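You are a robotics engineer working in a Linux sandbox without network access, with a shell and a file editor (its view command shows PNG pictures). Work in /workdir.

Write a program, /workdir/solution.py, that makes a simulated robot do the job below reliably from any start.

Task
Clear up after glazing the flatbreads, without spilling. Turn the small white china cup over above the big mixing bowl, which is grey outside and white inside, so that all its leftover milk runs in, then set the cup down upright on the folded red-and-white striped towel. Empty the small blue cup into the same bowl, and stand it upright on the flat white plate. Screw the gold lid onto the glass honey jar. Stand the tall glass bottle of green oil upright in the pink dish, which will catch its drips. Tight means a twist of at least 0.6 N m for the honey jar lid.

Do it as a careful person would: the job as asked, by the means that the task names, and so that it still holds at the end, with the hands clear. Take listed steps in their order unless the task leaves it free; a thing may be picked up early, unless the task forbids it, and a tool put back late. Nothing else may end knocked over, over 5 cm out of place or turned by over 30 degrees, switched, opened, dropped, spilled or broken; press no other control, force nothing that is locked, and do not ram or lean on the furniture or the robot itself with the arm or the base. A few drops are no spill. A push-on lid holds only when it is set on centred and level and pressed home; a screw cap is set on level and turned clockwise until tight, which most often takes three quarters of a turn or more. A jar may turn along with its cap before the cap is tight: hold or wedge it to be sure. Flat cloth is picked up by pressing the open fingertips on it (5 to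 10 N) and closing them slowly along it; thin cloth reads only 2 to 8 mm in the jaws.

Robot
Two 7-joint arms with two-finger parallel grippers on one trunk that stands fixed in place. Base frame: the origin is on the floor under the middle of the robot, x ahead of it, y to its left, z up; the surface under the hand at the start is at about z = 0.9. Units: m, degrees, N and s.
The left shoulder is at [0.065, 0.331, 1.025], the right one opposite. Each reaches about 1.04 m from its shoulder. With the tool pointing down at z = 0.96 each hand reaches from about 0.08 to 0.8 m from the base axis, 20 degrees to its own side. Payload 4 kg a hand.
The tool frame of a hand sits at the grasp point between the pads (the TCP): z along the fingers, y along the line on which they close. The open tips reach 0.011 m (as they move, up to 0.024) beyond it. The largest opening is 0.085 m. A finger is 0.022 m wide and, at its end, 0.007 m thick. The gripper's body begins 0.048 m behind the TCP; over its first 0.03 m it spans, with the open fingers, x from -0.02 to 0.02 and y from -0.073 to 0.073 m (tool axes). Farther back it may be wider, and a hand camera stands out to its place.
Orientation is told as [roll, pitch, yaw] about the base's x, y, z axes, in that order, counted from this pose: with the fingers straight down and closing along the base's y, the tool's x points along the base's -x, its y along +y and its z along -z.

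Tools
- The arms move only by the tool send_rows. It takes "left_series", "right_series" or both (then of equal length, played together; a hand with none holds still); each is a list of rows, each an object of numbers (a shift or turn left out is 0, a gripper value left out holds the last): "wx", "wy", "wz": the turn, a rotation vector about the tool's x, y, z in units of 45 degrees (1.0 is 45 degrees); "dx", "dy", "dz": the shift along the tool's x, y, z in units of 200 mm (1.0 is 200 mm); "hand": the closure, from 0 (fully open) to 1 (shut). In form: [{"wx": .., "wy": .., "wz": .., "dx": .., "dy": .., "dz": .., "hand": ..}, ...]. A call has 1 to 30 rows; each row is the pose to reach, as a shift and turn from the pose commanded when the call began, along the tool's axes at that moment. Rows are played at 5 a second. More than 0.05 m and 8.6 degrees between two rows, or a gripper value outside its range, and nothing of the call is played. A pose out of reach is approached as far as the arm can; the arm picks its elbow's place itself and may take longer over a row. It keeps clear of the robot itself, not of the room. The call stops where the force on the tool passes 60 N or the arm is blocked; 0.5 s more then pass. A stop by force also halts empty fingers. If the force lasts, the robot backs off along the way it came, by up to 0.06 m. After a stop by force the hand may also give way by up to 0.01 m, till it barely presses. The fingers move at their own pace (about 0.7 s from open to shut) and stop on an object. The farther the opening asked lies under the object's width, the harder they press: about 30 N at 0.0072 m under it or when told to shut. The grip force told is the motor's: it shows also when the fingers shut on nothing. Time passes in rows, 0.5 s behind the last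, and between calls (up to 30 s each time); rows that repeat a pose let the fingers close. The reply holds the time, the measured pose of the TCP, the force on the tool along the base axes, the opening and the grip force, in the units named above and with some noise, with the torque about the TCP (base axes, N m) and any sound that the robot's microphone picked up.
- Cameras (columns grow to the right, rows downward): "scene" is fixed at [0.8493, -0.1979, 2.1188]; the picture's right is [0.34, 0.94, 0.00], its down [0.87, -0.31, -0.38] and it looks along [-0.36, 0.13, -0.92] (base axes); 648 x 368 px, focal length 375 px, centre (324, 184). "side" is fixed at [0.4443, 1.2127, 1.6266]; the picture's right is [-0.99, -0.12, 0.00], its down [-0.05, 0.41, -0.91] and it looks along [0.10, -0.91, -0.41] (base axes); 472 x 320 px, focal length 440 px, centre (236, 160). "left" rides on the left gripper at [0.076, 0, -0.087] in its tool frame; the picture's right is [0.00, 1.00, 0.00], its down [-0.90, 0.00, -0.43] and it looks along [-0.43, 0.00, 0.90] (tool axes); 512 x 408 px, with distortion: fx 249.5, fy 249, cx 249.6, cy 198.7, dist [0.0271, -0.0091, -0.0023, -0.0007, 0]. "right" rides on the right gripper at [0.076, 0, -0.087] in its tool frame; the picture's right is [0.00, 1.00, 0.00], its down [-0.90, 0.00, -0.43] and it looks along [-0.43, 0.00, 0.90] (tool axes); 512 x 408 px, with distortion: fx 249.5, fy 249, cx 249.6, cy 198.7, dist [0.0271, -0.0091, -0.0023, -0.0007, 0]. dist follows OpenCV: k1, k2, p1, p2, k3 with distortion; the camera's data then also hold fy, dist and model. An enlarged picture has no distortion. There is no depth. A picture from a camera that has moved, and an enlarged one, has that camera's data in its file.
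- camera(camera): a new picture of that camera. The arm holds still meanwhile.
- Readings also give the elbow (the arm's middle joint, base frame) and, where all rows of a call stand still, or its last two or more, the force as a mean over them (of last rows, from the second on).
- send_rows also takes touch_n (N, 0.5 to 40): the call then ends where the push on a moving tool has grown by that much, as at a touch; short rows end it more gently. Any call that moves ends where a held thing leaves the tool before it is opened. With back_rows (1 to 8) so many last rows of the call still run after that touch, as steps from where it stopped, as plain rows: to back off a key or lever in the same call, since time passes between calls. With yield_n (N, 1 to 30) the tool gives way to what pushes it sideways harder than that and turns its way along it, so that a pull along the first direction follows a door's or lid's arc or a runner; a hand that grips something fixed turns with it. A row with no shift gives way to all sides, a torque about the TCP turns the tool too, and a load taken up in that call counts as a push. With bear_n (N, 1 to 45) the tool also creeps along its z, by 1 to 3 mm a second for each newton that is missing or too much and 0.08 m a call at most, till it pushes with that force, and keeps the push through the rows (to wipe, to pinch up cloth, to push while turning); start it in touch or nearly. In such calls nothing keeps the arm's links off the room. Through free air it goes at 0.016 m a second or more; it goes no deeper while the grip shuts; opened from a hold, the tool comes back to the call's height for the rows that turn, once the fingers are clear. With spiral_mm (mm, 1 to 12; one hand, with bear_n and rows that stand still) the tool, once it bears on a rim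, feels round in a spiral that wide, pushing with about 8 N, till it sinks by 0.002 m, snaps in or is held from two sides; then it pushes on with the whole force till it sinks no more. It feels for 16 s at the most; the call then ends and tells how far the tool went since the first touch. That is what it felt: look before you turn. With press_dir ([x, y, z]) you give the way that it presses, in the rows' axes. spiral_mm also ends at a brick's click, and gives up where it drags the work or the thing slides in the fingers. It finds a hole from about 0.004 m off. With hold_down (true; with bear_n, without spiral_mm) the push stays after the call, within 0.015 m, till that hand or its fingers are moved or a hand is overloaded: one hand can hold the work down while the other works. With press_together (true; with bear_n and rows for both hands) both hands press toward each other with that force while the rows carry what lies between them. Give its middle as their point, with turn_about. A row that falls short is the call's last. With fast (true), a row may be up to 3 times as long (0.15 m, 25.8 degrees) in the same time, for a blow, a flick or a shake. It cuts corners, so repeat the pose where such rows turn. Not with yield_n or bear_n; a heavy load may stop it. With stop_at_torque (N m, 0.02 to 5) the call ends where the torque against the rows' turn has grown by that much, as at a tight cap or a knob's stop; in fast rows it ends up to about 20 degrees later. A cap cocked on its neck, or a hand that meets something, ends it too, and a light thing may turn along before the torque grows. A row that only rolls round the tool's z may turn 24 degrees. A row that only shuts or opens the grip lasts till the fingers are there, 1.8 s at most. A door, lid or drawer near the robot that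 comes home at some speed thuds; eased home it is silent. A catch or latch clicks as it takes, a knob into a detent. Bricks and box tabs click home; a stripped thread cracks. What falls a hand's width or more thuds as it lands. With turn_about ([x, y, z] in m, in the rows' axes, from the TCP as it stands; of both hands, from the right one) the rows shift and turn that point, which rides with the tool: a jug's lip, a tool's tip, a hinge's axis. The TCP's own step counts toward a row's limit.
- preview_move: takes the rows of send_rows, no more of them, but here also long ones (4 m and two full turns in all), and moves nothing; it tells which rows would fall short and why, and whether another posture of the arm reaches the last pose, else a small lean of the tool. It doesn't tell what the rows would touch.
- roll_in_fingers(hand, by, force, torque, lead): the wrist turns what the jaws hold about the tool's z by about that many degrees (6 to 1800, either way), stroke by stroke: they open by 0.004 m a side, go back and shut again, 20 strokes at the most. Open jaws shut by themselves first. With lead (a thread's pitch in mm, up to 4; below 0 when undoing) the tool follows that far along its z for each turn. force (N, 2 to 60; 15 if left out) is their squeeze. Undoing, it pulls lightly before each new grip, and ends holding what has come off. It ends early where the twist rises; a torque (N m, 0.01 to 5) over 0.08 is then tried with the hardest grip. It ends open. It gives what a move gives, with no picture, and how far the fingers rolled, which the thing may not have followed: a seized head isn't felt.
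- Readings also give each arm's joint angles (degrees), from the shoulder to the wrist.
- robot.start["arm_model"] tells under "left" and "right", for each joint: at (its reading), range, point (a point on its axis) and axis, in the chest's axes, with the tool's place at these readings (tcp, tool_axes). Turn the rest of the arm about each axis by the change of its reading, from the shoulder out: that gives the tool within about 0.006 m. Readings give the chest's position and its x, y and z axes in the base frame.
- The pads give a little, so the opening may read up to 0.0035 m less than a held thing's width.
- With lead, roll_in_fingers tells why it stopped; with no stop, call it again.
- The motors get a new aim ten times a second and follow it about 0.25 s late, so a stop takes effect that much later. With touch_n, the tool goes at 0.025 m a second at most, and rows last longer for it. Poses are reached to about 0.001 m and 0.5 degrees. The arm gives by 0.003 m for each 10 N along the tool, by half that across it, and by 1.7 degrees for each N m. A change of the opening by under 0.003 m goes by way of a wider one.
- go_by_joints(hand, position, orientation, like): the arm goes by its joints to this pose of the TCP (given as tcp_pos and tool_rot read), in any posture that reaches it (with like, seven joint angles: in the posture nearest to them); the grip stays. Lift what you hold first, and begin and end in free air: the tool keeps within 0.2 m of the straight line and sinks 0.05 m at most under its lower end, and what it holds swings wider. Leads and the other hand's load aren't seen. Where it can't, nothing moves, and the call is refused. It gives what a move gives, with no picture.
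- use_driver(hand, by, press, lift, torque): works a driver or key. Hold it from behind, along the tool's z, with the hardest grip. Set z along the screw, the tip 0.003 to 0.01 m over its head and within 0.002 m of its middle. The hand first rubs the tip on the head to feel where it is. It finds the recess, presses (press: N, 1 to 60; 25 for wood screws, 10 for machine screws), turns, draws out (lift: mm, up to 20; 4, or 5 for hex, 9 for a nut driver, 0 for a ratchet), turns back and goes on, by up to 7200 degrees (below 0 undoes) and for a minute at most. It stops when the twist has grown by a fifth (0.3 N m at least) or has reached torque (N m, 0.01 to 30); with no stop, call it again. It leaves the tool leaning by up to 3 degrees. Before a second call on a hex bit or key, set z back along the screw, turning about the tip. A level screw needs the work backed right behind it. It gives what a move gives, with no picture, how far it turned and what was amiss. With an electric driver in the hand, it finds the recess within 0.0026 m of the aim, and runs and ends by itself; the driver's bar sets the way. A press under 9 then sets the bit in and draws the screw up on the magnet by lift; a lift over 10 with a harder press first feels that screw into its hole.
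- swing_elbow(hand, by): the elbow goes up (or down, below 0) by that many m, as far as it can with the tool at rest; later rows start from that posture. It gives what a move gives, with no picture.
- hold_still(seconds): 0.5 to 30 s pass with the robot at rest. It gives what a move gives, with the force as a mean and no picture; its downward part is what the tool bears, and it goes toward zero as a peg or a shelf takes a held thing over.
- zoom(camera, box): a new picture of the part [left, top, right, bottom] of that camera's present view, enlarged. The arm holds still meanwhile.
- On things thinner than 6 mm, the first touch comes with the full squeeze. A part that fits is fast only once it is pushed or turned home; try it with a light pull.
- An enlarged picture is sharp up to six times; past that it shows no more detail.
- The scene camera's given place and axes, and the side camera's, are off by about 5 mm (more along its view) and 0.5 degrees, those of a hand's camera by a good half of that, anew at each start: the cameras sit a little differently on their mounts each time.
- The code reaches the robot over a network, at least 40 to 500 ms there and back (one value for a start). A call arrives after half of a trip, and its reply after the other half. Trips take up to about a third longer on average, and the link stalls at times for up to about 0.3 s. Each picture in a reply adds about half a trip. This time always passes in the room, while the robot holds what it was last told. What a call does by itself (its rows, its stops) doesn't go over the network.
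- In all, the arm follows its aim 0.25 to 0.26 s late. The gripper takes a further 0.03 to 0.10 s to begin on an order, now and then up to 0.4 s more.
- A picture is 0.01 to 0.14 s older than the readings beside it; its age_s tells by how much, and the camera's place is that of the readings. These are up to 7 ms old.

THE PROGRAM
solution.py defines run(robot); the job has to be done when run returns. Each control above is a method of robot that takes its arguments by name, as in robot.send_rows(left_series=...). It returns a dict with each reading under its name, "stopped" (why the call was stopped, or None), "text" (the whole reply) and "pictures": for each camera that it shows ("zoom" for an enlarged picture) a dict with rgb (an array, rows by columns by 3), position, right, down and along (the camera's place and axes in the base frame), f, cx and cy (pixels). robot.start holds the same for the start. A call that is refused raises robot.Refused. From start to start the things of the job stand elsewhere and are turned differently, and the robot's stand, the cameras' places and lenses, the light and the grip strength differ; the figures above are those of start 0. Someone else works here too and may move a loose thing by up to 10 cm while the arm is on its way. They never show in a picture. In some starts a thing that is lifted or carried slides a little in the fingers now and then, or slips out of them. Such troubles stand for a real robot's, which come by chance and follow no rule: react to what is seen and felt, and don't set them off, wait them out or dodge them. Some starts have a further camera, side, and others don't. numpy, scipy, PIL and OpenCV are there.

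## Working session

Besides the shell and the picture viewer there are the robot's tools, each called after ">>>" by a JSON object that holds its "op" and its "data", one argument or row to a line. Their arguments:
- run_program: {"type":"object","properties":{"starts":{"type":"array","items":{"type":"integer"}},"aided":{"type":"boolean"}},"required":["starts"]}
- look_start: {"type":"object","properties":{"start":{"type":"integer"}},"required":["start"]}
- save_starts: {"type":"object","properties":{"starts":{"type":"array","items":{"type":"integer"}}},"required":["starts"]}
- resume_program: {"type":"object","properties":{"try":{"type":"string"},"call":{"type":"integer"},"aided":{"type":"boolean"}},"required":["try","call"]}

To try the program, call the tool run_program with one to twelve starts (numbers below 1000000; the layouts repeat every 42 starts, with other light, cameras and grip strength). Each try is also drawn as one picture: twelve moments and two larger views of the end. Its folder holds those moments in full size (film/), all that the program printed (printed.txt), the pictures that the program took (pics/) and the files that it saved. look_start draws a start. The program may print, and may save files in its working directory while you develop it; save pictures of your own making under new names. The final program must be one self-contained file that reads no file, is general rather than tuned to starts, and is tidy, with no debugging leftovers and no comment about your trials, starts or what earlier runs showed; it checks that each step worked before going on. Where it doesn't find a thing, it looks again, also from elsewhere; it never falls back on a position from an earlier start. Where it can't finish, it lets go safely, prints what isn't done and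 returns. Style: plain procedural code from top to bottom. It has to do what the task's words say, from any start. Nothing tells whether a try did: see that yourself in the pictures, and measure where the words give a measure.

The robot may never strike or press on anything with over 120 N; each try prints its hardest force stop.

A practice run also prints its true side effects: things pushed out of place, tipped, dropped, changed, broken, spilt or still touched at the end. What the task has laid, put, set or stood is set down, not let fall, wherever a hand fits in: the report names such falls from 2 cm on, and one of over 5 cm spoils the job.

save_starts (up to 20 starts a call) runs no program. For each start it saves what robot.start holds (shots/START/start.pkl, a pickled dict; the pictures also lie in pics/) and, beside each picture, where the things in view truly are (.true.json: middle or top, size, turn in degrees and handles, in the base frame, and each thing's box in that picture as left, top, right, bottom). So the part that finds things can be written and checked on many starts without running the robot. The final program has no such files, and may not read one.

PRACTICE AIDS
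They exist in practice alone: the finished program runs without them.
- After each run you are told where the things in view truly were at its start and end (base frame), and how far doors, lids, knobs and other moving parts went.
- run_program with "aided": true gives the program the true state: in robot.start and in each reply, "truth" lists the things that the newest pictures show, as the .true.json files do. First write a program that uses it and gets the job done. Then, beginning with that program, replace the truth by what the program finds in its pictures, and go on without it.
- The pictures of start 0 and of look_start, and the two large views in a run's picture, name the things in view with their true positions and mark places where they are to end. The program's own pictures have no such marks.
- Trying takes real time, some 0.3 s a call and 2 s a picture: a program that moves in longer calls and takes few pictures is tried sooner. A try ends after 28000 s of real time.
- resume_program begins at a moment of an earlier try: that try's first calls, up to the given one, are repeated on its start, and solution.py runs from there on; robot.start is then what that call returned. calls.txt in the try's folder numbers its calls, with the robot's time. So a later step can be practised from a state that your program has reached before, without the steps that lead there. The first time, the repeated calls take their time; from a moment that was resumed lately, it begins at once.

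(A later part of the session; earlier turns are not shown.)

>>> {"op": "resume_program", "data": {
  "try": "033_start222",
  "call": 171,
  "aided": true
}}

```text
start 222: the program ran to its end; ended at 405 s after 1 calls; force stops 0; side effects: honey jar/cap is still touched; picture: runs/034_start222/film.png
truly, at the start (base frame, m): ramekin middle [0.323, 0.292, 0.923], turned -72.0 degrees; stoneware mixing bowl middle [0.586, -0.175, 0.962], turned 93.0 degrees; folded tea towel middle [0.277, 0.059, 0.908], turned 175.0 degrees; ramekin middle [0.515, 0.206, 0.923], turned -141.0 degrees; side plate middle [0.872, 0.057, 0.91], turned -104.0 degrees; honey jar middle [0.391, -0.127, 0.948], turned 169.0 degrees; olive oil bottle middle [0.471, 0.388, 1.096], turned -5.0 degrees; deep dish middle [0.9, 0.311, 0.92], turned 180.0 degrees; honey jar lid middle [0.258, -0.15, 0.907], turned -180.0 degrees; red dough scraper middle [0.325, 0.416, 0.903], turned -177.0 degrees
truly, at the end (base frame, m): ramekin middle [0.28, 0.065, 0.94], turned -126.0 degrees; stoneware mixing bowl middle [0.586, -0.175, 0.962], turned 93.0 degrees; folded tea towel middle [0.277, 0.059, 0.908], turned 175.0 degrees; ramekin middle [0.872, 0.057, 0.929], turned -156.0 degrees; side plate middle [0.872, 0.057, 0.91], turned -104.0 degrees; honey jar middle [0.396, -0.117, 0.949], turned -130.0 degrees; olive oil bottle middle [0.471, 0.388, 1.096], turned -5.0 degrees; deep dish middle [0.9, 0.311, 0.92], turned 180.0 degrees; honey jar lid middle [0.396, -0.117, 0.993], turned -17.0 degrees
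{'time': 404.2, 'right_tcp_pos': [0.3945, -0.1269, 1.0081], 'right_tool_rot': [-0.2, 0.0, 84.5], 'right_gripper_width': 0.058, 'right_contact_force': [0.5, 1.0, -5.1], 'right_ft_torque': [-0.04, 0.04, 0.01]}
[{'name': 'honey jar', 'centre': [0.396, -0.117, 0.948], 'size': [0.07, 0.07, 0.096], 'yaw': -130.0, 'tilt': 0, 'foot_top_z': [0.9, 0.997]}, {'name': 'honey jar lid', 'centre': [0.396, -0.117, 0.993], 'size': [0.06, 0.059, 0.014], 'yaw': -17.0, 'tilt': 0, 'foot_top_z': [0.986, 1.0]}]
```

>>> {"op": "resume_program", "data": {
  "try": "033_start222",
  "call": 129,
  "aided": true
}}

```text
start 222: the program ran to its end; ended at 298 s after 1 calls; force stops 0; side effects: honey jar/cap is still touched; picture: runs/035_start222/film.png
truly, at the start (base frame, m): ramekin middle [0.323, 0.292, 0.923], turned -72.0 degrees; stoneware mixing bowl middle [0.586, -0.175, 0.962], turned 93.0 degrees; folded tea towel middle [0.277, 0.059, 0.908], turned 175.0 degrees; ramekin middle [0.515, 0.206, 0.923], turned -141.0 degrees; side plate middle [0.872, 0.057, 0.91], turned -104.0 degrees; honey jar middle [0.391, -0.127, 0.948], turned 169.0 degrees; olive oil bottle middle [0.471, 0.388, 1.096], turned -5.0 degrees; deep dish middle [0.9, 0.311, 0.92], turned 180.0 degrees; honey jar lid middle [0.258, -0.15, 0.907], turned -180.0 degrees; red dough scraper middle [0.325, 0.416, 0.903], turned -177.0 degrees
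truly, at the end (base frame, m): ramekin middle [0.28, 0.065, 0.94], turned -126.0 degrees; stoneware mixing bowl middle [0.586, -0.175, 0.962], turned 93.0 degrees; folded tea towel middle [0.277, 0.059, 0.908], turned 175.0 degrees; ramekin middle [0.872, 0.057, 0.929], turned -156.0 degrees; side plate middle [0.872, 0.057, 0.91], turned -104.0 degrees; honey jar middle [0.382, -0.08, 0.948], turned 144.0 degrees; olive oil bottle middle [0.471, 0.388, 1.096], turned -5.0 degrees; deep dish middle [0.9, 0.311, 0.92], turned 180.0 degrees; honey jar lid middle [0.382, -0.08, 0.993], turned -88.0 degrees
{'time': 297.1, 'right_tcp_pos': [0.362, -0.0825, 1.0233], 'right_tool_rot': [-0.1, 0.3, 140.0], 'right_gripper_width': 0.0, 'right_contact_force': [-0.4, 0.0, 12.5], 'right_ft_torque': [0.0, 0.07, 0.0]}
[{'name': 'honey jar', 'centre': [0.382, -0.08, 0.948], 'size': [0.07, 0.07, 0.096], 'yaw': 144.0, 'tilt': 0, 'foot_top_z': [0.9, 0.996]}, {'name': 'honey jar lid', 'centre': [0.382, -0.08, 0.993], 'size': [0.06, 0.059, 0.014], 'yaw': -88.0, 'tilt': 0, 'foot_top_z': [0.986, 1.0]}]
```

```bash
cd /workdir; cp /tmp/final_033.py solution.py; cmp solution.py built.py && echo restored; ls runs | tail -3; ls runs/03[45]_start222/pics | grep png
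```

```text
restored
033_start223
034_start222
035_start222
209_right.png
161_right.png
```

```bash
cd /workdir; ls -la; cmp solution.py built.py && echo same; cmp solution.py /tmp/final_033.py && echo same2; wc solution.py; python3 -c "import ast;ast.parse(open('solution.py').read());print('ok')"; grep -n "open(\|truth\|pickle\|imwrite\|np.load" solution.py | head
```

```text
total 232
drwxr-xr-x  14 agent agent  4096 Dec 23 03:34 .
drwxr-xr-x  22 root  root   4096 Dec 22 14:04 ..
-rwxr-xr-x   1 agent agent   235 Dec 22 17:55 build.sh
-rw-r--r--   1 agent agent 81060 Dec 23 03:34 built.py
drwxr-xr-x   2 agent agent  4096 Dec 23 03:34 dev
-rw-r--r--   1 agent agent 10412 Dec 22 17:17 log.pkl
drwxr-xr-x   2 agent agent  4096 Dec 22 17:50 parts
drwxr-xr-x   2 agent agent  4096 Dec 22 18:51 parts_v1
drwxr-xr-x   2 agent agent  4096 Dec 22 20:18 parts_v2
drwxr-xr-x   2 agent agent  4096 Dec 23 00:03 parts_v3
drwxr-xr-x   2 agent agent  4096 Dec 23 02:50 parts_v4
drwxr-xr-x   2 agent agent  4096 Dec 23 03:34 parts_v5
drwxr-xr-x   2 agent agent  4096 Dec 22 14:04 pics
drwxr-xr-x 119 agent agent  4096 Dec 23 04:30 runs
drwxr-xr-x 162 agent agent  4096 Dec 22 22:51 shots
-rw-r--r--   1 agent agent 81060 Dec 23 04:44 solution.py
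drwxr-xr-x   3 agent agent  4096 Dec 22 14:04 start0
drwxr-xr-x   2 agent agent  4096 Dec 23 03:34 v
same
same2
 1741  9873 81060 solution.py
ok
```

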